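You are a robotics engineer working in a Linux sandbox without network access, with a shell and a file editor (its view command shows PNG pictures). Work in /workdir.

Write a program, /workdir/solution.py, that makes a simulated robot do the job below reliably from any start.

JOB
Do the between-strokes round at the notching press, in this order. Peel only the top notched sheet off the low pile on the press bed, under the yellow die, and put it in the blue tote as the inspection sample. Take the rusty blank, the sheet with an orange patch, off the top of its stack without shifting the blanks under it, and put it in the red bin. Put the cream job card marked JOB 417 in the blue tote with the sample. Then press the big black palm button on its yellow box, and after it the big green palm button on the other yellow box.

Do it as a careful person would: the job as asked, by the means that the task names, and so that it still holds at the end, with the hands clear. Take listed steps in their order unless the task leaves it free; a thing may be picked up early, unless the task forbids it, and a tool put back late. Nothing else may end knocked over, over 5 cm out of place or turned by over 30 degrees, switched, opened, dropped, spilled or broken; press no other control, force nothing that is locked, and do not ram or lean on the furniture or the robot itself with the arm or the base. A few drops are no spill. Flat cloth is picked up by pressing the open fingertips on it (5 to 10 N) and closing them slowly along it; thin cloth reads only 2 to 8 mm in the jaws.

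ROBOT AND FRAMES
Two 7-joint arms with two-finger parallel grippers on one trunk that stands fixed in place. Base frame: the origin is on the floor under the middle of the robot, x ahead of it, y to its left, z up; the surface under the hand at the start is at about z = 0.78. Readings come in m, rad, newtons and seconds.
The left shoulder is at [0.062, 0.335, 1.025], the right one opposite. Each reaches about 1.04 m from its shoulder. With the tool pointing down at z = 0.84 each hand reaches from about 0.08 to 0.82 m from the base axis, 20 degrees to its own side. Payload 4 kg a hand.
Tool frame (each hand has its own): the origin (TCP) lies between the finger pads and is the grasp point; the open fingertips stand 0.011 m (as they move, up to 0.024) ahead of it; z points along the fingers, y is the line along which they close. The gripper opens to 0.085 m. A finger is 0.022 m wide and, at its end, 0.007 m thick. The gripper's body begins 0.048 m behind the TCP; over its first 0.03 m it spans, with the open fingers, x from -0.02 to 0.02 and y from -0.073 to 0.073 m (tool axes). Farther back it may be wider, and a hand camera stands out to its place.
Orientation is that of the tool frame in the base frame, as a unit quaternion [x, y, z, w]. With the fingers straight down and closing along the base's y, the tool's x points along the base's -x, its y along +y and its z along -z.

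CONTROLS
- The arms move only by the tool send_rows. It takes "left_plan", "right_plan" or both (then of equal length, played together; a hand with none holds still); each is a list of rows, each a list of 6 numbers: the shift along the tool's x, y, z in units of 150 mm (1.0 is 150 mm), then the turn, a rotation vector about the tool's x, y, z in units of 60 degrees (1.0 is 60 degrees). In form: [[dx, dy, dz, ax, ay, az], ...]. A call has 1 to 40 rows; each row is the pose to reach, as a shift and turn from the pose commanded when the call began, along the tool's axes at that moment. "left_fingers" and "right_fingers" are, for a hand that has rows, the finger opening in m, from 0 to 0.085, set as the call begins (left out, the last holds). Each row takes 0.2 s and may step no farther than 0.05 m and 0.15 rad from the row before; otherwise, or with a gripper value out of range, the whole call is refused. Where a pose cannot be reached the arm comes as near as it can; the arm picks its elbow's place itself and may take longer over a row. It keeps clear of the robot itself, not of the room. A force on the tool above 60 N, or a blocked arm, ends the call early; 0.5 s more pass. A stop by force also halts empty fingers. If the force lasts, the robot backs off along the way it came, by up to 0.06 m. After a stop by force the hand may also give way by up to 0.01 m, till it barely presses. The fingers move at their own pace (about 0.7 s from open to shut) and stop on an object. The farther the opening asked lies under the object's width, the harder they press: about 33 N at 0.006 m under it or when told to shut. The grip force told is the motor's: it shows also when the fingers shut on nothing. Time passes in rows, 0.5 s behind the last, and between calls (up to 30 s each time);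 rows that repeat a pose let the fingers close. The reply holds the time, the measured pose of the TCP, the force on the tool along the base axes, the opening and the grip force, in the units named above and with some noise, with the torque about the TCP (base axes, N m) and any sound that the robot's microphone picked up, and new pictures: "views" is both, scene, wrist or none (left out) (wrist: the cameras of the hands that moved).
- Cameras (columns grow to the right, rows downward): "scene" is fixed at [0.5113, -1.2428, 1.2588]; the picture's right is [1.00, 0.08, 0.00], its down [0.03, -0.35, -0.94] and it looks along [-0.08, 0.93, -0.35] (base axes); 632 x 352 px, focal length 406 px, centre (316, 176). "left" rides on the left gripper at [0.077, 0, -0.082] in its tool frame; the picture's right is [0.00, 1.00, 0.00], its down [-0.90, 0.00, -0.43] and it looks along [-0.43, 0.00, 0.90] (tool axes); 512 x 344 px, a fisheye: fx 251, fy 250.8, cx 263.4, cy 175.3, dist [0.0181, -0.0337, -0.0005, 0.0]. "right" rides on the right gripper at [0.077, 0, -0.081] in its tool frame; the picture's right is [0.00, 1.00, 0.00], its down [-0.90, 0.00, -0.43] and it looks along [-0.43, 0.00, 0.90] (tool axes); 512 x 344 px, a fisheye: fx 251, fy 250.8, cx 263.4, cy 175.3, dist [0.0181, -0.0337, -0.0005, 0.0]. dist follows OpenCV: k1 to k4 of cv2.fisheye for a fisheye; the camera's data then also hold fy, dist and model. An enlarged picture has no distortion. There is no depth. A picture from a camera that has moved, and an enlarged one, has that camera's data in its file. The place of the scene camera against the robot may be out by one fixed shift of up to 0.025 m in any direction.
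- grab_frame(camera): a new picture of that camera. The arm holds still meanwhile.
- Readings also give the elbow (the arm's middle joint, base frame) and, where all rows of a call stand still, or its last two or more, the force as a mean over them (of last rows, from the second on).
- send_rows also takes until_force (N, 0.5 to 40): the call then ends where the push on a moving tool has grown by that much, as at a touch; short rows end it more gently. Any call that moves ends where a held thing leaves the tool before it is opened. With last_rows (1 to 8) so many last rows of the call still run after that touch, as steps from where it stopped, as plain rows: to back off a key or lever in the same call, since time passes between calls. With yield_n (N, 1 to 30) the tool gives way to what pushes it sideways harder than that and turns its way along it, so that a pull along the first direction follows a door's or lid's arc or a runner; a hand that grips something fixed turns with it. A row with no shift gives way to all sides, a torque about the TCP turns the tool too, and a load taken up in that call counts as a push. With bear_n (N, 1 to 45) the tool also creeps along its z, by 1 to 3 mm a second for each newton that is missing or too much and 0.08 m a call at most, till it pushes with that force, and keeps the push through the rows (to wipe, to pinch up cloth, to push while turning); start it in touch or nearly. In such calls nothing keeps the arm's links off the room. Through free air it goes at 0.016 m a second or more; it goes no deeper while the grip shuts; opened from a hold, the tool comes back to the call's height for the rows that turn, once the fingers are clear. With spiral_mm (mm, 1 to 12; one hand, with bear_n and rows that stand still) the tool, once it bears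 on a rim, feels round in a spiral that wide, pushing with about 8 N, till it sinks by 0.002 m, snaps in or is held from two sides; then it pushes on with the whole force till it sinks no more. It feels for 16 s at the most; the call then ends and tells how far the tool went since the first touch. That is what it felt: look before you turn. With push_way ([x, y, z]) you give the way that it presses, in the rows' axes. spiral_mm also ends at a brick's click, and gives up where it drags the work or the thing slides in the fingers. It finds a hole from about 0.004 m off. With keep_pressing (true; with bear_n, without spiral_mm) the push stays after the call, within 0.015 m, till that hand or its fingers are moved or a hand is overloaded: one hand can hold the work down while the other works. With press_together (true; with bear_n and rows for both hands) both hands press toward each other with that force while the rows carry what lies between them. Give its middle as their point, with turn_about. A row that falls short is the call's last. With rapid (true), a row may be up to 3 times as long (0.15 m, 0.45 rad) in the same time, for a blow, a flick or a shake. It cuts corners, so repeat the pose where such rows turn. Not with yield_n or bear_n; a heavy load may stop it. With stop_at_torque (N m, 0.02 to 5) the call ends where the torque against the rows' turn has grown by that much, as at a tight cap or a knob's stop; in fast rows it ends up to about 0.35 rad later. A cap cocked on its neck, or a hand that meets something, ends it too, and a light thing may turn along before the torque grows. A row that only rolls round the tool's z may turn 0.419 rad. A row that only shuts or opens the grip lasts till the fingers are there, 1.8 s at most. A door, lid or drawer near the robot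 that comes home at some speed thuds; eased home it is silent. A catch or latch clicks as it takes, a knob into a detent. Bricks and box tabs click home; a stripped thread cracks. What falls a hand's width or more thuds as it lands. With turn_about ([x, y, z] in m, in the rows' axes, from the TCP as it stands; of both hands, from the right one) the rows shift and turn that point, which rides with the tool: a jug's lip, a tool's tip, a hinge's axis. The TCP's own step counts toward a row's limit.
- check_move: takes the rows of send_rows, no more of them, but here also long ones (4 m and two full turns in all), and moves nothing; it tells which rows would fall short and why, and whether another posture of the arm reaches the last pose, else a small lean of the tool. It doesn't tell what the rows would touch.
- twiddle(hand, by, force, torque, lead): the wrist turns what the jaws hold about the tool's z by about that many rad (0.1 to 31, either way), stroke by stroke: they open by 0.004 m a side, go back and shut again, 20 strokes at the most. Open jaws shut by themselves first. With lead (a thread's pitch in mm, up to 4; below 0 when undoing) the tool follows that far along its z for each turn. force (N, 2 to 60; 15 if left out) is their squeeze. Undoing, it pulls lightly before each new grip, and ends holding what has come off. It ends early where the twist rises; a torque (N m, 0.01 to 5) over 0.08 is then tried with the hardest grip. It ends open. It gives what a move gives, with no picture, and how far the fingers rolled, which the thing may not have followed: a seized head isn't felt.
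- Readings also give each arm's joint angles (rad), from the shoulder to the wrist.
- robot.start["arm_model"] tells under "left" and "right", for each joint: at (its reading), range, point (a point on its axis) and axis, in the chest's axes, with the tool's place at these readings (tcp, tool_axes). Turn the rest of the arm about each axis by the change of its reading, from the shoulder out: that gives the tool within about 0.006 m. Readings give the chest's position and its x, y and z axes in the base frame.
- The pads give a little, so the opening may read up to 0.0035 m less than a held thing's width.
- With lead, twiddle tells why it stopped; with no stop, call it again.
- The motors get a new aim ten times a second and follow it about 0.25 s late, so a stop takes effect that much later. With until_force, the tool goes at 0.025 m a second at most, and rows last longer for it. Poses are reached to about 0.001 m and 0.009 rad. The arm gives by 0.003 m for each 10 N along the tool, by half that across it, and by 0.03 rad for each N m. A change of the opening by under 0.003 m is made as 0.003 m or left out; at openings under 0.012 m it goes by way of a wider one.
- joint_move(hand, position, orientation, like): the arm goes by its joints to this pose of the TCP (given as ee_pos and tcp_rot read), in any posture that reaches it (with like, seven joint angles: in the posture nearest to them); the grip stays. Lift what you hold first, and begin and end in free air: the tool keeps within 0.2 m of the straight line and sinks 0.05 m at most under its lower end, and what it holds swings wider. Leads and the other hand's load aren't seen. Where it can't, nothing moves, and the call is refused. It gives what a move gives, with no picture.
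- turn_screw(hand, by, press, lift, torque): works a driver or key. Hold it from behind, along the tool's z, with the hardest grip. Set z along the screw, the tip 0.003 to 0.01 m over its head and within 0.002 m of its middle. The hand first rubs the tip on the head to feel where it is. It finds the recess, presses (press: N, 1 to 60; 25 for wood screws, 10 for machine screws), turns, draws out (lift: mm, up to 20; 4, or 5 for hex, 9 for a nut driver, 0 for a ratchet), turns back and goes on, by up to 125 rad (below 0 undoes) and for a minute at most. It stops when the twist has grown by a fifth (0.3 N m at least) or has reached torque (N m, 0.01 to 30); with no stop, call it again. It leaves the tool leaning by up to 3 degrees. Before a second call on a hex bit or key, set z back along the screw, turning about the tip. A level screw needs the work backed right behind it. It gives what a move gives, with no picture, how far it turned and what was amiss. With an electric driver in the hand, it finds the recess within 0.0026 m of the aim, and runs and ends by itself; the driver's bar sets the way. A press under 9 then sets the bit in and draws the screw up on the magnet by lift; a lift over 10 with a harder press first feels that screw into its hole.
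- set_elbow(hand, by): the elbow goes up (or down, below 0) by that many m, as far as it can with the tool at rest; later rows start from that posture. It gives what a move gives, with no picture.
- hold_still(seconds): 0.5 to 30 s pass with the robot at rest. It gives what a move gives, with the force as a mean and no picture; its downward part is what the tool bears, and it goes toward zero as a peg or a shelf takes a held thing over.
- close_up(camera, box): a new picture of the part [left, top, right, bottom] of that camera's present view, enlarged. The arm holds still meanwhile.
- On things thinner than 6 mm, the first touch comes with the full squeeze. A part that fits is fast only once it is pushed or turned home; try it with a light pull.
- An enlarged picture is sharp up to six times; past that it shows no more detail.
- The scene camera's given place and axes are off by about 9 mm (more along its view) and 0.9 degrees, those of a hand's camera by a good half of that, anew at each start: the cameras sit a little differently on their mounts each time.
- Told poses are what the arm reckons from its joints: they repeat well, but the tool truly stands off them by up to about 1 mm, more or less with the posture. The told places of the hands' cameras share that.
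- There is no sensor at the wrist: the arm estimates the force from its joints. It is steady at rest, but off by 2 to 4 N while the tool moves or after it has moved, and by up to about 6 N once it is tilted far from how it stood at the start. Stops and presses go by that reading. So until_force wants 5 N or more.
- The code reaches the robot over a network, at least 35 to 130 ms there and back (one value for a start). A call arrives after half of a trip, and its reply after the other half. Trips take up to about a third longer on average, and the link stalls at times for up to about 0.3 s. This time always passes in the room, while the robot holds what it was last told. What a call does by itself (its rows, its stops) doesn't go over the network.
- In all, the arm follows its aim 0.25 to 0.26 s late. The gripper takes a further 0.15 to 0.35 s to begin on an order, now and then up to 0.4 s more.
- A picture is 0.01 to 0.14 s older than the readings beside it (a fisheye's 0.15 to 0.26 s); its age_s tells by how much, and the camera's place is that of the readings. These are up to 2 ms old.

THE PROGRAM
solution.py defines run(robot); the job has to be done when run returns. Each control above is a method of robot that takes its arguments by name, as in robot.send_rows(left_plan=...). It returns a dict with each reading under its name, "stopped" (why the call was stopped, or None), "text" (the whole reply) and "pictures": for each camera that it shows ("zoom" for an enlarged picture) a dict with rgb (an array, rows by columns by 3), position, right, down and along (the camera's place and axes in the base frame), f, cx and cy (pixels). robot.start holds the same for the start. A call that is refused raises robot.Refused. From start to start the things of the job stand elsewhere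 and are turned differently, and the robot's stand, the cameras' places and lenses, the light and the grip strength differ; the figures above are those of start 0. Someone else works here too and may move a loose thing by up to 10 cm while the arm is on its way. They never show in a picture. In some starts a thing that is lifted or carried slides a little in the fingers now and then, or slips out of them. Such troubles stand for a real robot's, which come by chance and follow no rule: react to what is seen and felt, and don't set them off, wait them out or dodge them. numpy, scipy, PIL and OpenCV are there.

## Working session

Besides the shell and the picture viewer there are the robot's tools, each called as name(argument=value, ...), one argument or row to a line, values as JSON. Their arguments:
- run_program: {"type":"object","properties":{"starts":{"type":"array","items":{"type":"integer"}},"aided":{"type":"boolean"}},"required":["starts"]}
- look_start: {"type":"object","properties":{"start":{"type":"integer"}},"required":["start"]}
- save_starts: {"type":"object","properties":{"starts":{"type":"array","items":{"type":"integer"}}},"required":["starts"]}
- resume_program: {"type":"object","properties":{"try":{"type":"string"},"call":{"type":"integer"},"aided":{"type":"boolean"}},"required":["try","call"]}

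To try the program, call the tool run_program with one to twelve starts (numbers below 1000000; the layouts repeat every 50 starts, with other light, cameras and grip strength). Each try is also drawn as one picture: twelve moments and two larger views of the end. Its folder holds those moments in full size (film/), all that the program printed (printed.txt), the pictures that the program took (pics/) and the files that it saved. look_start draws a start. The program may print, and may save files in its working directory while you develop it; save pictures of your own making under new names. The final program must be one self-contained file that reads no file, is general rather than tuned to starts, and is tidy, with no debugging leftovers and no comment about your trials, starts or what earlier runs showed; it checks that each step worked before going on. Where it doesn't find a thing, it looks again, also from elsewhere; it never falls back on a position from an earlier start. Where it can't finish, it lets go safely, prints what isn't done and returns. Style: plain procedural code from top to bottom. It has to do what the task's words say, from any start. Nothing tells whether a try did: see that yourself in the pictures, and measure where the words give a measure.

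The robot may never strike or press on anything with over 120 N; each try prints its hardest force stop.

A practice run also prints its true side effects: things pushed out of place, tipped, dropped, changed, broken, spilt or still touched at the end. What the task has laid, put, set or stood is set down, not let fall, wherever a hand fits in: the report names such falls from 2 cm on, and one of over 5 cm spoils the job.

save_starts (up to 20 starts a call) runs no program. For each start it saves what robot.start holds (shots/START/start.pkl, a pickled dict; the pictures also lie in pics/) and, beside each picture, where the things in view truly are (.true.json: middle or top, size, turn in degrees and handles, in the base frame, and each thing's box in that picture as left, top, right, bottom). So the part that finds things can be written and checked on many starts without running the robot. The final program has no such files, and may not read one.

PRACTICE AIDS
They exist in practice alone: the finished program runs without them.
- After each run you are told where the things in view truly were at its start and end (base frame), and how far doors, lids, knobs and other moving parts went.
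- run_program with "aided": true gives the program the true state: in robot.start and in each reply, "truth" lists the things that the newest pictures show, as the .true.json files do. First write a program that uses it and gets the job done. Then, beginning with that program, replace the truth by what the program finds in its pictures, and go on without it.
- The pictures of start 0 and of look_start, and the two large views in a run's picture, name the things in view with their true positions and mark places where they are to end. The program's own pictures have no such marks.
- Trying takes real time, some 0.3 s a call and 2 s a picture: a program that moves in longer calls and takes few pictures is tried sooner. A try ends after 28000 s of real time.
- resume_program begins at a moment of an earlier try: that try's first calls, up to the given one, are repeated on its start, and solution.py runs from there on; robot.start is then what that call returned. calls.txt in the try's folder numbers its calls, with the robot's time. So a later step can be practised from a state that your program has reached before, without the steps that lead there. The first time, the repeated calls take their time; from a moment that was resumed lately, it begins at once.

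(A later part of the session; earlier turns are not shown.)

run_program(
  starts=[223,225,226,227,228,229,230,231],
  aided=true,
)

```text
start 223: the program ran to its end; ended at 425 s after 205 calls; force stops 0; side effects: none; picture: runs/054_start223/film.png
truly, at the start (base frame, m): notched sheet middle [0.819, -0.153, 0.787], turned -77.0 degrees; dispatch tote middle [0.371, -0.474, 0.84], turned 50.0 degrees; rusty blank middle [0.702, 0.284, 0.88], turned -90.0 degrees; reject bin middle [0.285, 0.268, 0.842], turned 12.0 degrees; job card middle [0.333, -0.09, 0.811], turned -90.0 degrees; black palm button middle [0.535, 0.03, 0.849], slid to -0.0 (shut 0.0, open 0.006); green palm button middle [0.535, -0.35, 0.849], slid to -0.0 (shut 0.0, open 0.006); counter reset button middle [0.515, 0.205, 0.852], slid to -0.0 (shut 0.0, open 0.005); mode selector middle [0.53, 0.3, 0.854], turned to 0.0 degrees (shut 0.0, open 60.0); stop button middle [0.52, 0.365, 0.852], slid to -0.0 (shut 0.0, open 0.005); steel blank middle [0.702, 0.284, 0.879], turned -91.0 degrees; steel blank middle [0.702, 0.284, 0.879], turned -91.0 degrees; steel blank middle [0.702, 0.284, 0.878], turned -91.0 degrees; steel blank middle [0.702, 0.284, 0.877], turned -91.0 degrees; steel blank middle [0.701, 0.285, 0.875], turned -92.0 degrees; steel blank middle [0.702, 0.286, 0.876], turned -91.0 degrees
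truly, at the end (base frame, m): notched sheet middle [0.383, -0.488, 0.784], turned -130.0 degrees; dispatch tote middle [0.371, -0.474, 0.84], turned 50.0 degrees; rusty blank middle [0.28, 0.273, 0.784], turned -79.0 degrees; reject bin middle [0.285, 0.268, 0.843], turned 12.0 degrees; job card middle [0.409, -0.427, 0.786], turned 140.0 degrees; black palm button middle [0.535, 0.03, 0.849], slid to -0.0 (shut 0.0, open 0.006); green palm button middle [0.535, -0.35, 0.849], slid to -0.0 (shut 0.0, open 0.006); big spanner middle [0.255, 0.724, 0.785], turned -88.0 degrees; marker pen middle [0.35, 0.7, 0.789], turned -82.0 degrees; shank nut middle [0.939, -0.199, 1.039], turned to 0.0 degrees (shut 0.0, open 360.0)
truly, parts that move: black palm button slides from 0 (shut) to 6 (open) mm: -0 at the start, -0 to 6 on the way, -0 at the end; green palm button slides from 0 (shut) to 6 (open) mm: -0 at the start, -0 to 6 on the way, -0 at the end; counter reset button slides from 0 (shut) to 5 (open) mm: -0 at the start, -0 to -0 on the way, -0 at the end; mode selector turns from 0 (shut) to 60 (open) degrees: 0 at the start, 0 to 0 on the way, 0 at the end; stop button slides from 0 (shut) to 5 (open) mm: -0 at the start, -0 to -0 on the way, -0 at the end; start button slides from 0 (shut) to 5 (open) mm: -0 at the start, -0 to -0 on the way, -0 at the end; emergency stop knob slides from 0 (shut) to 8 (open) mm: 0 at the start, 0 to 0 on the way, 0 at the end; mains isolator turns from 0 (shut) to 90 (open) degrees: 90 at the start, 90 to 90 on the way, 90 at the end
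The round is done.

start 225: the program ran to its end; ended at 385 s after 180 calls; force stops 0; side effects: none; picture: runs/054_start225/film.png
truly, at the start (base frame, m): notched sheet middle [0.819, -0.153, 0.787], turned -77.0 degrees; dispatch tote middle [0.34, -0.318, 0.84], turned 167.0 degrees; rusty blank middle [0.702, 0.284, 0.88], turned -90.0 degrees; reject bin middle [0.377, 0.136, 0.843], turned 24.0 degrees; job card middle [0.343, -0.09, 0.811], turned -90.0 degrees; black palm button middle [0.535, 0.03, 0.849], slid to -0.0 (shut 0.0, open 0.006); green palm button middle [0.535, -0.35, 0.849], slid to -0.0 (shut 0.0, open 0.006); counter reset button middle [0.515, 0.205, 0.852], slid to -0.0 (shut 0.0, open 0.005); mode selector middle [0.53, 0.3, 0.854], turned to 0.0 degrees (shut 0.0, open 60.0)
truly, at the end (base frame, m): notched sheet middle [0.343, -0.302, 0.784], turned -12.0 degrees; dispatch tote middle [0.34, -0.318, 0.84], turned 167.0 degrees; rusty blank middle [0.379, 0.139, 0.784], turned -65.0 degrees; reject bin middle [0.377, 0.136, 0.843], turned 24.0 degrees; job card middle [0.348, -0.273, 0.786], turned 167.0 degrees; black palm button middle [0.535, 0.03, 0.849], slid to -0.0 (shut 0.0, open 0.006); green palm button middle [0.535, -0.35, 0.849], slid to -0.0 (shut 0.0, open 0.006); big spanner middle [0.255, 0.724, 0.785], turned -88.0 degrees; marker pen middle [0.35, 0.7, 0.789], turned -82.0 degrees; shank nut middle [0.939, -0.199, 1.039], turned to 0.0 degrees (shut 0.0, open 360.0)
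truly, parts that move: black palm button slides from 0 (shut) to 6 (open) mm: -0 at the start, -0 to 6 on the way, -0 at the end; green palm button slides from 0 (shut) to 6 (open) mm: -0 at the start, -0 to 6 on the way, -0 at the end; counter reset button slides from 0 (shut) to 5 (open) mm: -0 at the start, -0 to -0 on the way, -0 at the end; mode selector turns from 0 (shut) to 60 (open) degrees: 0 at the start, 0 to 0 on the way, 0 at the end; stop button slides from 0 (shut) to 5 (open) mm: -0 at the start, -0 to -0 on the way, -0 at the end; start button slides from 0 (shut) to 5 (open) mm: -0 at the start, -0 to -0 on the way, -0 at the end; emergency stop knob slides from 0 (shut) to 8 (open) mm: 0 at the start, 0 to 0 on the way, 0 at the end; mains isolator turns from 0 (shut) to 90 (open) degrees: 90 at the start, 90 to 90 on the way, 90 at the end
The round is done.

start 226: the program ran to its end; ended at 375 s after 168 calls; force stops 0; side effects: job card was dropped, not set down; job card was let fall 13 cm into its place; picture: runs/054_start226/film.png
truly, at the start (base frame, m): notched sheet middle [0.819, -0.153, 0.787], turned -77.0 degrees; dispatch tote middle [0.368, -0.332, 0.84], turned 98.0 degrees; rusty blank middle [0.702, 0.284, 0.88], turned -90.0 degrees; reject bin middle [0.368, 0.278, 0.842], turned 7.0 degrees; job card middle [0.3, -0.011, 0.811], turned -90.0 degrees; black palm button middle [0.535, 0.03, 0.849], slid to -0.0 (shut 0.0, open 0.006); green palm button middle [0.535, -0.35, 0.849], slid to -0.0 (shut 0.0, open 0.006); counter reset button middle [0.515, 0.205, 0.852], slid to -0.0 (shut 0.0, open 0.005); mode selector middle [0.53, 0.3, 0.854], turned to 0.0 degrees (shut 0.0, open 60.0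); sanding block middle [0.3, -0.011, 0.795], turned -90.0 degrees
truly, at the end (base frame, m): notched sheet middle [0.351, -0.331, 0.784], turned 99.0 degrees; dispatch tote middle [0.368, -0.332, 0.84], turned 97.0 degrees; rusty blank middle [0.364, 0.279, 0.784], turned -83.0 degrees; reject bin middle [0.368, 0.278, 0.843], turned 8.0 degrees; job card middle [0.385, -0.009, 0.781], turned -91.0 degrees; black palm button middle [0.535, 0.03, 0.849], slid to -0.0 (shut 0.0, open 0.006); green palm button middle [0.535, -0.35, 0.849], slid to -0.0 (shut 0.0, open 0.006); big spanner middle [0.255, 0.724, 0.785], turned -88.0 degrees; marker pen middle [0.35, 0.7, 0.789], turned -82.0 degrees; shank nut middle [0.939, -0.199, 1.039], turned to 0.0 degrees (shut 0.0, open 360.0)
truly, parts that move: black palm button slides from 0 (shut) to 6 (open) mm: -0 at the start, -0 to 6 on the way, -0 at the end; green palm button slides from 0 (shut) to 6 (open) mm: -0 at the start, -0 to 6 on the way, -0 at the end; counter reset button slides from 0 (shut) to 5 (open) mm: -0 at the start, -0 to -0 on the way, -0 at the end; mode selector turns from 0 (shut) to 60 (open) degrees: 0 at the start, 0 to 0 on the way, 0 at the end; stop button slides from 0 (shut) to 5 (open) mm: -0 at the start, -0 to -0 on the way, -0 at the end; start button slides from 0 (shut) to 5 (open) mm: -0 at the start, -0 to -0 on the way, -0 at the end; emergency stop knob slides from 0 (shut) to 8 (open) mm: 0 at the start, 0 to 0 on the way, 0 at the end; mains isolator turns from 0 (shut) to 90 (open) degrees: 90 at the start, 90 to 90 on the way, 90 at the end
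The round is done.

start 227: the program ran to its end; ended at 419 s after 181 calls; force stops 0; side effects: none; picture: runs/054_start227/film.png
truly, at the start (base frame, m): notched sheet middle [0.819, -0.203, 0.787], turned -77.0 degrees; dispatch tote middle [0.344, -0.24, 0.84], turned -106.0 degrees; rusty blank middle [0.702, 0.234, 0.88], turned -90.0 degrees; reject bin middle [0.29, 0.331, 0.842], turned 0.0 degrees; job card middle [0.3, 0.039, 0.811], turned -90.0 degrees; black palm button middle [0.535, -0.02, 0.849], slid to -0.0 (shut 0.0, open 0.006); green palm button middle [0.535, -0.4, 0.849], slid to -0.0 (shut 0.0, open 0.006); counter reset button middle [0.515, 0.155, 0.852], slid to -0.0 (shut 0.0, open 0.005); mode selector middle [0.53, 0.25, 0.854], turned to 0.0 degrees (shut 0.0, open 60.0); stop button middle [0.52, 0.315, 0.852], slid to -0.0 (shut 0.0, open 0.005); start button middle [0.52, 0.365, 0.852], slid to -0.0 (shut 0.0, open 0.005); emergency stop knob middle [0.535, 0.43, 0.869], slid to 0.0 (shut 0.0, open 0.008); sanding block middle [0.3, 0.039, 0.795], turned -90.0 degrees; steel blank middle [0.702, 0.234, 0.879], turned -91.0 degrees; steel blank middle [0.702, 0.234, 0.879], turned -91.0 degrees; steel blank middle [0.702, 0.234, 0.878], turned -91.0 degrees
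truly, at the end (base frame, m): notched sheet middle [0.362, -0.245, 0.784], turned -107.0 degrees; dispatch tote middle [0.344, -0.24, 0.84], turned -106.0 degrees; rusty blank middle [0.289, 0.332, 0.784], turned 90.0 degrees; reject bin middle [0.29, 0.331, 0.843], turned 0.0 degrees; job card middle [0.305, -0.21, 0.786], turned -106.0 degrees; black palm button middle [0.535, -0.02, 0.849], slid to -0.0 (shut 0.0, open 0.006); green palm button middle [0.535, -0.4, 0.849], slid to -0.0 (shut 0.0, open 0.006); big spanner middle [0.255, 0.674, 0.785], turned -88.0 degrees; marker pen middle [0.35, 0.65, 0.789], turned -82.0 degrees; shank nut middle [0.939, -0.249, 1.039], turned to 0.0 degrees (shut 0.0, open 360.0)
truly, parts that move: black palm button slides from 0 (shut) to 6 (open) mm: -0 at the start, -0 to 6 on the way, -0 at the end; green palm button slides from 0 (shut) to 6 (open) mm: -0 at the start, -0 to 6 on the way, -0 at the end; counter reset button slides from 0 (shut) to 5 (open) mm: -0 at the start, -0 to -0 on the way, -0 at the end; mode selector turns from 0 (shut) to 60 (open) degrees: 0 at the start, 0 to 0 on the way, 0 at the end; stop button slides from 0 (shut) to 5 (open) mm: -0 at the start, -0 to -0 on the way, -0 at the end; start button slides from 0 (shut) to 5 (open) mm: -0 at the start, -0 to -0 on the way, -0 at the end; emergency stop knob slides from 0 (shut) to 8 (open) mm: 0 at the start, 0 to 0 on the way, 0 at the end; mains isolator turns from 0 (shut) to 90 (open) degrees: 90 at the start, 90 to 90 on the way, 90 at the end
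The round is done.

start 228: the program ran to its end; ended at 381 s after 179 calls; force stops 0; side effects: none; picture: runs/054_start228/film.png
truly, at the start (base frame, m): notched sheet middle [0.869, -0.203, 0.787], turned -77.0 degrees; dispatch tote middle [0.402, -0.673, 0.84], turned 63.0 degrees; rusty blank middle [0.752, 0.234, 0.88], turned -90.0 degrees; reject bin middle [0.355, -0.013, 0.843], turned 175.0 degrees; job card middle [0.35, -0.319, 0.811], turned -90.0 degrees; black palm button middle [0.585, -0.02, 0.849], slid to -0.0 (shut 0.0, open 0.006); green palm button middle [0.585, -0.4, 0.849], slid to -0.0 (shut 0.0, open 0.006); sanding block middle [0.35, -0.319, 0.795], turned -90.0 degrees; counter reset button middle [0.565, 0.155, 0.852], slid to -0.0 (shut 0.0, open 0.005); mode selector middle [0.58, 0.25, 0.854], turned to 0.0 degrees (shut 0.0, open 60.0)
truly, at the end (base frame, m): notched sheet middle [0.419, -0.68, 0.784], turned -118.0 degrees; dispatch tote middle [0.402, -0.673, 0.84], turned 63.0 degrees; rusty blank middle [0.36, -0.013, 0.784], turned -96.0 degrees; reject bin middle [0.356, -0.013, 0.843], turned 175.0 degrees; job card middle [0.447, -0.62, 0.786], turned -116.0 degrees; black palm button middle [0.585, -0.02, 0.849], slid to -0.0 (shut 0.0, open 0.006); green palm button middle [0.585, -0.4, 0.849], slid to -0.0 (shut 0.0, open 0.006); sanding block middle [0.351, -0.329, 0.795], turned -89.0 degrees; big spanner middle [0.305, 0.674, 0.785], turned -88.0 degrees; marker pen middle [0.4, 0.65, 0.789], turned -82.0 degrees
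truly, parts that move: black palm button slides from 0 (shut) to 6 (open) mm: -0 at the start, -0 to 6 on the way, -0 at the end; green palm button slides from 0 (shut) to 6 (open) mm: -0 at the start, -0 to 6 on the way, -0 at the end; counter reset button slides from 0 (shut) to 5 (open) mm: -0 at the start, -0 to -0 on the way, -0 at the end; mode selector turns from 0 (shut) to 60 (open) degrees: 0 at the start, 0 to 0 on the way, 0 at the end; stop button slides from 0 (shut) to 5 (open) mm: -0 at the start, -0 to -0 on the way, -0 at the end; start button slides from 0 (shut) to 5 (open) mm: -0 at the start, -0 to -0 on the way, -0 at the end; emergency stop knob slides from 0 (shut) to 8 (open) mm: 0 at the start, 0 to 0 on the way, 0 at the end; mains isolator turns from 0 (shut) to 90 (open) degrees: 90 at the start, 90 to 90 on the way, 90 at the end
The round is done.

start 229: the program ran to its end; ended at 432 s after 202 calls; force stops 0; side effects: none; picture: runs/054_start229/film.png
truly, at the start (base frame, m): notched sheet middle [0.819, -0.203, 0.787], turned -77.0 degrees; dispatch tote middle [0.371, -0.273, 0.84], turned -168.0 degrees; rusty blank middle [0.702, 0.234, 0.88], turned -90.0 degrees; reject bin middle [0.279, 0.344, 0.842], turned 172.0 degrees; job card middle [0.3, 0.006, 0.811], turned -90.0 degrees; black palm button middle [0.535, -0.02, 0.849], slid to -0.0 (shut 0.0, open 0.006); green palm button middle [0.535, -0.4, 0.849], slid to -0.0 (shut 0.0, open 0.006); counter reset button middle [0.515, 0.155, 0.852], slid to -0.0 (shut 0.0, open 0.005); mode selector middle [0.53, 0.25, 0.854], turned to 0.0 degrees (shut 0.0, open 60.0); sanding block middle [0.3, 0.006, 0.795], turned -90.0 degrees; stop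 button middle [0.52, 0.315, 0.852], slid to -0.0 (shut 0.0, open 0.005)
truly, at the end (base frame, m): notched sheet middle [0.375, -0.293, 0.784], turned -168.0 degrees; dispatch tote middle [0.371, -0.273, 0.84], turned -168.0 degrees; rusty blank middle [0.278, 0.345, 0.784], turned 83.0 degrees; reject bin middle [0.279, 0.344, 0.843], turned 172.0 degrees; job card middle [0.36, -0.229, 0.786], turned -168.0 degrees; black palm button middle [0.535, -0.02, 0.849], slid to -0.0 (shut 0.0, open 0.006); green palm button middle [0.535, -0.4, 0.849], slid to -0.0 (shut 0.0, open 0.006); big spanner middle [0.255, 0.674, 0.785], turned -88.0 degrees; marker pen middle [0.35, 0.65, 0.789], turned -82.0 degrees; shank nut middle [0.939, -0.249, 1.039], turned to 0.0 degrees (shut 0.0, open 360.0)
truly, parts that move: black palm button slides from 0 (shut) to 6 (open) mm: -0 at the start, -0 to 6 on the way, -0 at the end; green palm button slides from 0 (shut) to 6 (open) mm: -0 at the start, -0 to 6 on the way, -0 at the end; counter reset button slides from 0 (shut) to 5 (open) mm: -0 at the start, -0 to -0 on the way, -0 at the end; mode selector turns from 0 (shut) to 60 (open) degrees: 0 at the start, 0 to 0 on the way, 0 at the end; stop button slides from 0 (shut) to 5 (open) mm: -0 at the start, -0 to -0 on the way, -0 at the end; start button slides from 0 (shut) to 5 (open) mm: -0 at the start, -0 to -0 on the way, -0 at the end; emergency stop knob slides from 0 (shut) to 8 (open) mm: 0 at the start, 0 to 0 on the way, 0 at the end; mains isolator turns from 0 (shut) to 90 (open) degrees: 90 at the start, 90 to 90 on the way, 90 at the end
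The round is done.

start 230: the program ran to its end; ended at 390 s after 178 calls; force stops 0; side effects: none; picture: runs/054_start230/film.png
truly, at the start (base frame, m): notched sheet middle [0.819, -0.203, 0.787], turned -77.0 degrees; dispatch tote middle [0.39, -0.332, 0.84], turned 98.0 degrees; rusty blank middle [0.702, 0.234, 0.88], turned -90.0 degrees; reject bin middle [0.323, 0.385, 0.842], turned 61.0 degrees; job card middle [0.3, -0.001, 0.811], turned -90.0 degrees; black palm button middle [0.535, -0.02, 0.849], slid to -0.0 (shut 0.0, open 0.006); green palm button middle [0.535, -0.4, 0.849], slid to -0.0 (shut 0.0, open 0.006); counter reset button middle [0.515, 0.155, 0.852], slid to -0.0 (shut 0.0, open 0.005); sanding block middle [0.3, -0.001, 0.795], turned -90.0 degrees; mode selector middle [0.53, 0.25, 0.854], turned to 0.0 degrees (shut 0.0, open 60.0); stop button middle [0.52, 0.315, 0.852], slid to -0.0 (shut 0.0, open 0.005); start button middle [0.52, 0.365, 0.852], slid to -0.0 (shut 0.0, open 0.005)
truly, at the end (base frame, m): notched sheet middle [0.409, -0.33, 0.784], turned -82.0 degrees; dispatch tote middle [0.39, -0.332, 0.84], turned 98.0 degrees; rusty blank middle [0.319, 0.383, 0.784], turned -30.0 degrees; reject bin middle [0.323, 0.385, 0.843], turned 61.0 degrees; job card middle [0.379, -0.273, 0.786], turned -174.0 degrees; black palm button middle [0.535, -0.02, 0.849], slid to -0.0 (shut 0.0, open 0.006); green palm button middle [0.535, -0.4, 0.849], slid to -0.0 (shut 0.0, open 0.006); big spanner middle [0.255, 0.674, 0.785], turned -88.0 degrees; marker pen middle [0.35, 0.65, 0.789], turned -82.0 degrees; shank nut middle [0.939, -0.249, 1.039], turned to 0.0 degrees (shut 0.0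, open 360.0)
truly, parts that move: black palm button slides from 0 (shut) to 6 (open) mm: -0 at the start, -0 to 6 on the way, -0 at the end; green palm button slides from 0 (shut) to 6 (open) mm: -0 at the start, -0 to 6 on the way, -0 at the end; counter reset button slides from 0 (shut) to 5 (open) mm: -0 at the start, -0 to -0 on the way, -0 at the end; mode selector turns from 0 (shut) to 60 (open) degrees: 0 at the start, 0 to 0 on the way, 0 at the end; stop button slides from 0 (shut) to 5 (open) mm: -0 at the start, -0 to -0 on the way, -0 at the end; start button slides from 0 (shut) to 5 (open) mm: -0 at the start, -0 to -0 on the way, -0 at the end; emergency stop knob slides from 0 (shut) to 8 (open) mm: 0 at the start, 0 to 0 on the way, 0 at the end; mains isolator turns from 0 (shut) to 90 (open) degrees: 90 at the start, 90 to 90 on the way, 90 at the end
The round is done.

start 231: the program ran to its end; ended at 365 s after 166 calls; force stops 0; side effects: none; picture: runs/054_start231/film.png
truly, at the start (base frame, m): notched sheet middle [0.819, -0.203, 0.787], turned -77.0 degrees; dispatch tote middle [0.372, -0.434, 0.84], turned 118.0 degrees; rusty blank middle [0.702, 0.234, 0.88], turned -90.0 degrees; reject bin middle [0.318, 0.215, 0.842], turned 96.0 degrees; job card middle [0.269, -0.14, 0.811], turned -90.0 degrees; black palm button middle [0.535, -0.02, 0.849], slid to -0.0 (shut 0.0, open 0.006); green palm button middle [0.535, -0.4, 0.849], slid to -0.0 (shut 0.0, open 0.006); counter reset button middle [0.515, 0.155, 0.852], slid to -0.0 (shut 0.0, open 0.005); mode selector middle [0.53, 0.25, 0.854], turned to 0.0 degrees (shut 0.0, open 60.0); sanding block middle [0.269, -0.14, 0.795], turned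 -90.0 degrees; stop button middle [0.52, 0.315, 0.852], slid to -0.0 (shut 0.0, open 0.005)
truly, at the end (base frame, m): notched sheet middle [0.388, -0.424, 0.784], turned -61.0 degrees; dispatch tote middle [0.372, -0.434, 0.84], turned 118.0 degrees; rusty blank middle [0.661, 0.038, 0.782], turned -33.0 degrees; reject bin middle [0.318, 0.215, 0.842], turned 96.0 degrees; job card middle [0.412, -0.414, 0.786], turned 119.0 degrees; black palm button middle [0.535, -0.02, 0.849], slid to -0.0 (shut 0.0, open 0.006); green palm button middle [0.535, -0.4, 0.849], slid to -0.0 (shut 0.0, open 0.006); big spanner middle [0.255, 0.674, 0.785], turned -88.0 degrees; marker pen middle [0.35, 0.65, 0.789], turned -82.0 degrees; shank nut middle [0.939, -0.249, 1.039], turned to 0.0 degrees (shut 0.0, open 360.0)
truly, parts that move: black palm button slides from 0 (shut) to 6 (open) mm: -0 at the start, -0 to 6 on the way, -0 at the end; green palm button slides from 0 (shut) to 6 (open) mm: -0 at the start, -0 to 6 on the way, -0 at the end; counter reset button slides from 0 (shut) to 5 (open) mm: -0 at the start, -0 to -0 on the way, -0 at the end; mode selector turns from 0 (shut) to 60 (open) degrees: 0 at the start, 0 to 0 on the way, 0 at the end; stop button slides from 0 (shut) to 5 (open) mm: -0 at the start, -0 to -0 on the way, -0 at the end; start button slides from 0 (shut) to 5 (open) mm: -0 at the start, -0 to -0 on the way, -0 at the end; emergency stop knob slides from 0 (shut) to 8 (open) mm: 0 at the start, 0 to 0 on the way, 0 at the end; shank nut turns from 0 (shut) to 360 (open) degrees: 0 at the start, 0 to 0 on the way, 0 at the end
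The round is done.
```

```bash
cd /workdir; wc -l src/*.py; cat src/p3.py
```

```text
  367 src/p1.py
   24 src/p2_truth.py
  138 src/p2a.py
  273 src/p2b.py
  390 src/p3.py
   41 src/shim.py
   25 src/t1.py
   10 src/t2.py
   21 src/t3.py
   27 src/t4.py
   38 src/t4x.py
   16 src/t5.py
   18 src/t6.py
 1388 total
# ---------------------------------------------------------------- taking a flat thing

def facing(flat, angle):
    """The flat's centre, its own heading nearest to angle, and its size along and across that."""
    at, long_side = places[flat["name"]]
    quarters = round((angle - long_side) / 90)
    length, width = flat["size"][::-1] if quarters % 2 else flat["size"]
    return at, long_side + 90 * quarters, length, width


def grip_pose(grip, far_edge, angle, tilt, pitch=None, spare=0.0):
    """Tool pose with the flat tilted up about its far edge and the pads sloping by pitch.

    The near edge rests on the lower pad and the upper fingertip on the flat's face,
    with the jaws spare wider than that.
    """
    pads = tilted(angle, tilt if pitch is None else pitch)
    skew = np.radians(grip["skew"])
    along, across = pads @ [np.cos(skew), np.sin(skew), 0], pads[:, 2] * grip["roll"]
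    gape = 0.0 if pitch is None else grip["depth"] * np.tan(np.radians(pitch - tilt))
    near_edge = far_edge + tilted(angle, tilt) @ [-grip["length"], grip["offset"], 0]
    tip = near_edge + pads @ [grip["depth"] - 0.011 * abs(np.sin(skew)), 0.012 * np.sin(skew), (gape - spare) / 2]
    return tip - along * tip_ahead(gape), np.column_stack([np.cross(across, along), across, along])


def jaw_gape(grip):
    return grip["depth"] * np.tan(np.radians(grip["pitch"])) + JAW_PLAY


def view_pose(flat, at, angle):
    """Pose from which the hand's camera sees the whole flat, also once it is slid out."""
    back = facing(flat, angle)[2] / 2 + flat["standoff"]
    return at - back * heading(angle) + 0.11 * UP, camera_up(angle, flat["lean"])


def slide_pose(flat, at, angle):
    """Pose that puts both fingertips on the flat, well over its support."""
    rotation = camera_up(angle, flat["lean"])
    return at + flat["spot"] * heading(angle) - rotation @ [-0.011, 0, tip_ahead(flat["spread"])], rotation


def pinch_way(grip, at, angle):
    """Poses from the side of the overhanging flat to the pinch."""
    pinch = grip_pose(grip, at + heading(angle) * grip["length"] / 2, angle, 0, grip["pitch"], JAW_PLAY)
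    back = pinch[0] - (grip["depth"] + 0.01) * tilted(angle, grip["pitch"])[:, 0] + 0.005 * UP
    return [(back + 0.09 * UP, pinch[1]), (back, pinch[1]), raised(pinch, 0.005), pinch]


def taking_way(flat, grip, remaining):
    """The poses to look at the flat, slide it by remaining and pinch it, and their clearance."""
    at, angle, _, _ = facing(flat, grip["angle"])
    view, slide = view_pose(flat, at, angle), slide_pose(flat, at, angle)
    back = -remaining * heading(angle)
    pinch = [raised(view, 0.04)] + pinch_way(grip, at + back, angle)
    gap = min(clearance([view, slide, (slide[0] + back, slide[1])], flat["spread"]),
              clearance(between(view, pinch, 0.03, 0.3), jaw_gape(grip)))
    return [view, slide] + pinch, gap


def grip_choices(flat, wanted, remaining):
    """(cost, grip, way) of the pinches at one edge that keep clear; off its middle only where that is cheaper."""
    _, angle, length, width = facing(flat, wanted)
    choices = []
    for skew, roll in itertools.product((0, 20, 40, 60), (1, -1)):
        cheapest = np.inf
        for offset, pitch in itertools.product((0, -0.1, 0.1, -0.2, 0.2, -0.3, 0.3), flat["pitches"]):
            cost = 0.004 * (pitch - flat["pitches"][0]) ** 3 + 0.05 * skew + 6 * abs(offset)
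            if cost < cheapest:
                grip = dict(angle=angle, length=length, width=width, depth=flat["depth"],
                            pitch=pitch, roll=roll, skew=skew * roll, offset=offset * width)
                way, gap = taking_way(flat, grip, remaining)
                if cost + crowding(gap) < cheapest:
                    cheapest = cost + crowding(gap)
                    choices.append((cheapest, grip, way))
    return choices


def plan_grip(flat, box, angles, remaining):
    """The easiest grip, if any, with its hand and way, with which the flat can also be set down in the box."""
    choices = [choice for angle in angles for choice in grip_choices(flat, angle, remaining)]
    best = np.inf, None, None
    for (cost, grip, way), hand in itertools.product(sorted(choices, key=lambda choice: choice[0]), SIDE):
        way = [overhead(hand, way[0])] + way
        arm = postures(hand, way) if cost + 1.8 < best[0] and hand in flat["hands"] else []
        placings = plan_placings(dict(grip, hand=hand), box) if arm and cost + arm[0][0] + 1.2 < best[0] else []
        if placings and cost + arm[0][0] + placings[0][0] < best[0]:
            best = cost + arm[0][0] + placings[0][0], dict(grip, hand=hand), way
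    note("GRIP", best[1] and [best[1][k] for k in "hand angle pitch roll skew offset".split()], best[0])
    return best[1:]


def unmoved(name, before, distance):
    at, angle = places[name]
    return np.linalg.norm(at - before[0]) < distance and abs(angle - before[1]) < 8


def inspect(flat):
    """Measure the flat, and the boxes near it, from close by."""
    hand = flat["hands"][0]
    at, angle, _, _ = facing(flat, 0)
    view = raised(view_pose(flat, at, angle), 0.02)
    use_only(hand)
    travel(hand, [overhead(hand, view), view])
    locate([look(hand)], (TOTE, BIN))
    move(hand, [view])
    find_at_home(look(hand), flat, angle)


def approach(flat, box):
    """Bring a hand to where it sees the flat closely; returns a grip that suits things as they lie now."""
    name = flat["name"]
    for _ in range(4):
        planned = places[name]
        grip, way = plan_grip(flat, box, flat["edges"], flat["slide"])
        if not grip:
            inspect(flat)
            continue
        hand = grip["hand"]
        use_only(hand)
        travel(hand, way)
        locate([look(hand)], [TOTE, BIN] + [CARD] * (flat is CARD))
        way, gap = taking_way(flat, grip, flat["slide"])
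        if not unmoved(name, planned, 0.03) or gap < 0.001:
            continue
        move(hand, way[:1], fingers=flat["spread"])
        if not find_at_home(look(hand), flat, grip["angle"]):
            search(name, flat, flat["hands"])
        elif taking_way(flat, grip, flat["slide"])[1] > 0.001:
            return grip
    raise RuntimeError(f"no way was found to take the {name}")


def slide_to(hand, flat, goal, angle):
    """Press the fingertips on the flat and draw it to the goal, turning it to the heading."""
    at, now, _, _ = facing(flat, angle)
    pose = slide_pose(flat, at, now)
    end = slide_pose(flat, goal + 0.003 * (goal - at) / np.linalg.norm(goal - at), angle)
    move(hand, [(pose[0] - 0.03 * heading(now) + 0.04 * UP, pose[1]), raised(pose, 0.01)], settle=2)
    touch(hand, pose, 0.005, 0.006)
    push = dict(bear_n=flat["press"], push_way=(pose[1].T @ -UP).tolist(), settle=2)
    send(hand, [(tool(hand)[0], pose[1])], **push)
    send(hand, [(tool(hand)[0] + end[0] - pose[0], end[1])], step=0.004, **push)
    send(hand, [(tool(hand)[0] + 0.025 * UP, end[1])], step=0.015, settle=0)


def draw_out(hand, flat, home, angle):
    """Slide the flat until it squarely overhangs the support, on which it lay at home, by the right amount."""
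    goal = home - flat["slide"] * heading(angle)
    for _ in range(6):
        at, now, _, _ = facing(flat, angle)
        along, across, _ = (at - goal) @ turned(UP, angle)
        if abs(along) < 0.0025 and abs(across) < 0.008 and abs(now - angle) < 4:
            return
        slide_to(hand, flat, goal, angle)
        move(hand, [view_pose(flat, home, angle)])
        remember(flat["name"], goal + 0.3 * (at - goal), places[flat["name"]][1] + 0.8 * (angle - now))
        view = look(hand)
        locate([view], (TOTE, BIN))
        if not find_flat(view, flat, angle, NEAR) and not find_astray(view, flat, home, angle):
            raise RuntimeError(f"the {flat['name']} was not seen after sliding it")
    raise RuntimeError(f"the {flat['name']} would not slide")


def pinch_up(hand, flat, grip):
    """Close the jaws on the overhanging edge and tilt the flat up into them; tells whether it is held."""
    at, angle, length, _ = facing(flat, grip["angle"])
    way = pinch_way(grip, at, angle)
    move(hand, [raised(tool(hand), 0.04)] + way[:2], fingers=jaw_gape(grip))
    move(hand, way[2:3], step=0.01)
    # The upper fingertip holds the flat down, or the closing jaws would squirt it away.
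    sink = touch(hand, way[3], 0.003, 0.007) - flat["preload"]
    pressed = raised(way[3], sink)
    send(hand, [pressed], settle=2)
    send(hand, [pressed], start=pressed, fingers=0, settle=2)
    far_edge, pitch = at + heading(angle) * length / 2, grip["pitch"]
    if flat is CARD:
        # Tilted slowly, the card would push its light block along.
        arc = [grip_pose(grip, far_edge + 0.02 * (UP - heading(angle)), angle, pitch)]
        call("send_rows", **{hand + "_plan": as_rows(pressed, arc * 3)}, rapid=True)
    else:
        arc = [grip_pose(grip, far_edge + 0.004 * share * heading(angle) + (1 - share) * sink * UP,
                         angle, pitch * share, pitch) for share in np.arange(1, 17) / 16]
        send(hand, arc, start=pressed)
    if holding(hand) and opening(hand) < flat["thickest"]:
        return True
    if opening(hand) >= flat["thickest"]:
        send(hand, arc[len(arc) // 4:][::-1], step=0.01)
    send(hand, [tool(hand)], fingers=jaw_gape(grip), settle=3)
    send(hand, [(tool(hand)[0] + way[1][0] - way[3][0], way[1][1]), way[0]], step=0.015)
    return False


def find_again(hand, flat, home, angle):
    """Measure the flat on its support after a failed try; tells whether it is there."""
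    pose = view_pose(flat, home, angle)
    travel(hand, [overhead(hand, pose), pose])
    move(hand, [pose], fingers=flat["spread"])
    return find_astray(look(hand), flat, home, angle)


# ---------------------------------------------------------------- setting it down

def placing_way(grip, box, quarter, tilt):
    """Poses from above the box to the flat's far edge on its floor, and the way out."""
    at, long_side = places[box["name"]]
    angle = long_side + 90 * quarter
    reach = min(box["floor"][quarter % 2] / 2 - 0.007, grip["length"] / 2 + 0.05)
    slack = (box["floor"][1 - quarter % 2] - grip["width"]) / 2 - 0.008
    aside = np.clip(grip["skew"] * 0.0008, -slack, slack)
    far_edge = at * [1, 1, 0] + (BENCH + 0.004) * UP + reach * heading(angle) + aside * heading(angle + 90)
    entry = far_edge - min(0.035, reach) * heading(angle)
    steep = max(tilt, 80)
    above, down = grip_pose(grip, entry, angle, steep), grip_pose(grip, far_edge, angle, tilt)
    out = down[0] - (grip["depth"] + 0.015) * tilted(angle, tilt)[:, 0], down[1]
    return [raised(above, 1.17 - above[0][2]), raised(above, box["top"] - BENCH + 0.025), raised(above, 0.05),
            raised(down, 0.035), down, out, raised(out, 0.1)]


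def plan_placings(grip, box):
    """(cost, grip as the flat will lie, side of the box, tilt), cheapest first."""
    flipped = dict(grip, roll=-grip["roll"], skew=-grip["skew"], offset=-grip["offset"])
    options = []
    for quarter, (extra, held) in itertools.product(range(4), ((0, grip), (1, flipped))):
        along, across = box["floor"][::-1] if quarter % 2 else box["floor"]
        if grip["length"] > along - 0.01 or grip["width"] > across - 0.02:
            continue
        costs = {}
        for tilt in range(34, 83, 4):
            way = placing_way(held, box, quarter, tilt)
            costs[tilt] = tilt / 40 + crowding(min(clearance(between(way[1], way[2:5], 0.02, 0.1), 0),
                                                   clearance(between(way[4], way[4:], 0.02, 0.1), 0.016)))
        for tilt in sorted(costs, key=costs.get)[:4:3]:
            arm = np.isfinite(costs[tilt]) and postures(grip["hand"], placing_way(held, box, quarter, tilt))
            if arm:
                options.append((costs[tilt] + extra + arm[0][0], held, quarter, tilt))
    return sorted(options, key=lambda option: option[0])


def hover(grip, box, options):
    """Bring the held flat over the box, wherever that stands now; returns the placing way."""
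    hand, name = grip["hand"], box["name"]
    for _ in range(4):
        planned = places[name]
        if not options:
            raise RuntimeError(f"the {name} is out of reach")
        _, held, quarter, tilt = options[0]
        note("PUT", quarter, tilt, held["roll"] == grip["roll"], [round(float(o[0]), 2) for o in options])
        travel(hand, placing_way(held, box, quarter, tilt))
        if name not in locate([look(hand)], [box]):
            search(name, box, [hand])
            travel(hand, placing_way(held, box, quarter, tilt))
        if unmoved(name, planned, 0.02):
            return placing_way(held, box, quarter, tilt)
        options = plan_placings(grip, box)
    raise RuntimeError(f"the {name} would not stay in its place")


def set_down(hand, way):
    """Stand the held flat on its far edge, leaning over, and let it go; it may have slid out a little."""
    move(hand, way[1:4], settle=0)
    lift = touch(hand, way[4], 0.033, 0.012)
    send(hand, [tool(hand)], fingers=0.016, settle=3)
    move(hand, [raised(pose, max(lift, 0)) for pose in way[5:]], step=0.015)
    move(hand, way[:1])


def carry(flat, grip, box, options):
    """Lift the held flat clear and set it down in the box, or stop where it is lost."""
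    hand = grip["hand"]
    for _ in range(3):
        try:
            rise(hand, -heading(grip["angle"]) * (0.05 if flat is SHEET else 0))
            return set_down(hand, hover(grip, box, options))
        except RuntimeError as trouble:
            note("TROUBLE", trouble)
            if not holding(hand):
                return rise(hand)
    raise RuntimeError(f"the {flat['name']} could not be set down")


def seen_in(hand, flat, box):
    """Look for the flat in the box, from elsewhere too if need be."""
    if lies_in(look(hand), flat, box):
        return True
    for pitch in (70, 100):
        travel(hand, [(places[box["name"]][0] + 0.2 * UP, camera_up(0, pitch))])
        if lies_in(look(hand), flat, box):
            return True
    return False


def transfer(flat, box):
    """Take the flat, and only that, set it down in the box and see that it lies there."""
    grip = state["grip"] = approach(flat, box)
    hand = grip["hand"]
    home, angle, _, _ = facing(flat, grip["angle"])
    for _ in range(4):
        draw_out(hand, flat, home, angle)
        options = plan_placings(grip, box)
        if pinch_up(hand, flat, grip):
            carry(flat, grip, box, options)
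            if seen_in(hand, flat, box):
                return
            if flat is SHEET:
                break  # The next sheet on the pile would pass for the lost one.
        if not find_again(hand, flat, home, angle):
            break
    raise RuntimeError(f"the {flat['name']} slipped and could not be taken again")


# ---------------------------------------------------------------- the palm buttons

def button_poses(colour):
    """Poses to look at the button and to touch it with the shut fingers, turned clear of the boxes."""
    top = places[colour][0] * [1, 1, 0] + (BUTTON_TOP + tip_ahead(0)) * UP
    angle = max((0, 30, -30, 60, -60, 90, -90), key=lambda angle: min(
        clearance([(top - 0.008 * UP, camera_up(angle, 90))], 0, target=colour), 0.02))
    return (top - 0.02 * heading(angle) + 0.12 * UP, camera_up(angle, 90)), (top, camera_up(angle, 90))


def push_home(hand, top):
    """Press down in small steps until the button has clicked and sinks no more; tells whether it clicked."""
    aim = raised(top, 0.006)
    move(hand, [raised(top, 0.05), aim], fingers=0, settle=4)
    idle = state["reply"][hand + "_wrist_force"][2]
    clicked = False
    for depth in np.arange(0.002, 0.028, 0.003):
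        height = tool(hand)[0][2]
        stopped = send(hand, [raised(top, -depth)], start=aim)
        aim = raised(top, -depth)
        clicked = clicked or "click" in state["reply"]["text"]
        force = state["reply"][hand + "_wrist_force"][2] - idle
        if stopped or force > 45 or clicked and force > 10 and height - tool(hand)[0][2] < 0.001:
            break
    send(hand, [raised(top, 0.03)], step=0.02, start=None if stopped else aim)
    return clicked


def press_button(colour):
    hand = "left" if places[colour][0][1] > 0 else "right"
    use_only(hand)
    for _ in range(3):
        view, top = button_poses(colour)
        travel(hand, [overhead(hand, view), view, top])
        move(hand, [view], fingers=0.085)
        if colour not in locate([look(hand)], (TOTE, BIN, BUTTON_BOX)):
            search(colour, BUTTON_BOX, [hand])
        elif push_home(hand, button_poses(colour)[1]):
            rise(hand)
            return
    raise RuntimeError(f"the {colour} palm button did not click")


# ---------------------------------------------------------------- the round

def let_go():
    """Lay whatever a hand still holds on the bare bench, and take both hands up."""
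    for hand in SIDE:
        rise(hand)
        if holding(hand) and "grip" in state:
            spot = dict(name=hand + " spot", top=BENCH + 0.04, floor=(0.22, 0.22))
            for _, held, quarter, tilt in plan_placings(state["grip"], spot)[:1]:
                way = placing_way(held, spot, quarter, tilt)
                travel(hand, way)
                set_down(hand, way)


def run(robot):
    state.clear()
    places.clear()
    state.update(robot=robot, reply=robot.start, mounts={hand: np.zeros(6) for hand in SIDE})
    steps = [("the notched sheet into the blue tote", transfer, SHEET, TOTE),
             ("the rusty blank into the red bin", transfer, BLANK, BIN),
             ("the job card into the blue tote", transfer, CARD, TOTE),
             ("pressing the black palm button", press_button, "black"),
             ("pressing the green palm button", press_button, "green")]
    try:
        survey()
        while steps:
            _, action, *things = steps[0]
            action(*things)
            del steps[0]
        print("The round is done.")
    except (RuntimeError, robot.Refused) as trouble:
        note("FAILED", trouble)
        print(f"Stopped: {trouble}. Not done: {'; '.join(step[0] for step in steps)}.")
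        try:
            let_go()
        except (RuntimeError, robot.Refused) as further:
            print(f"The hands could not be cleared: {further}.")
```

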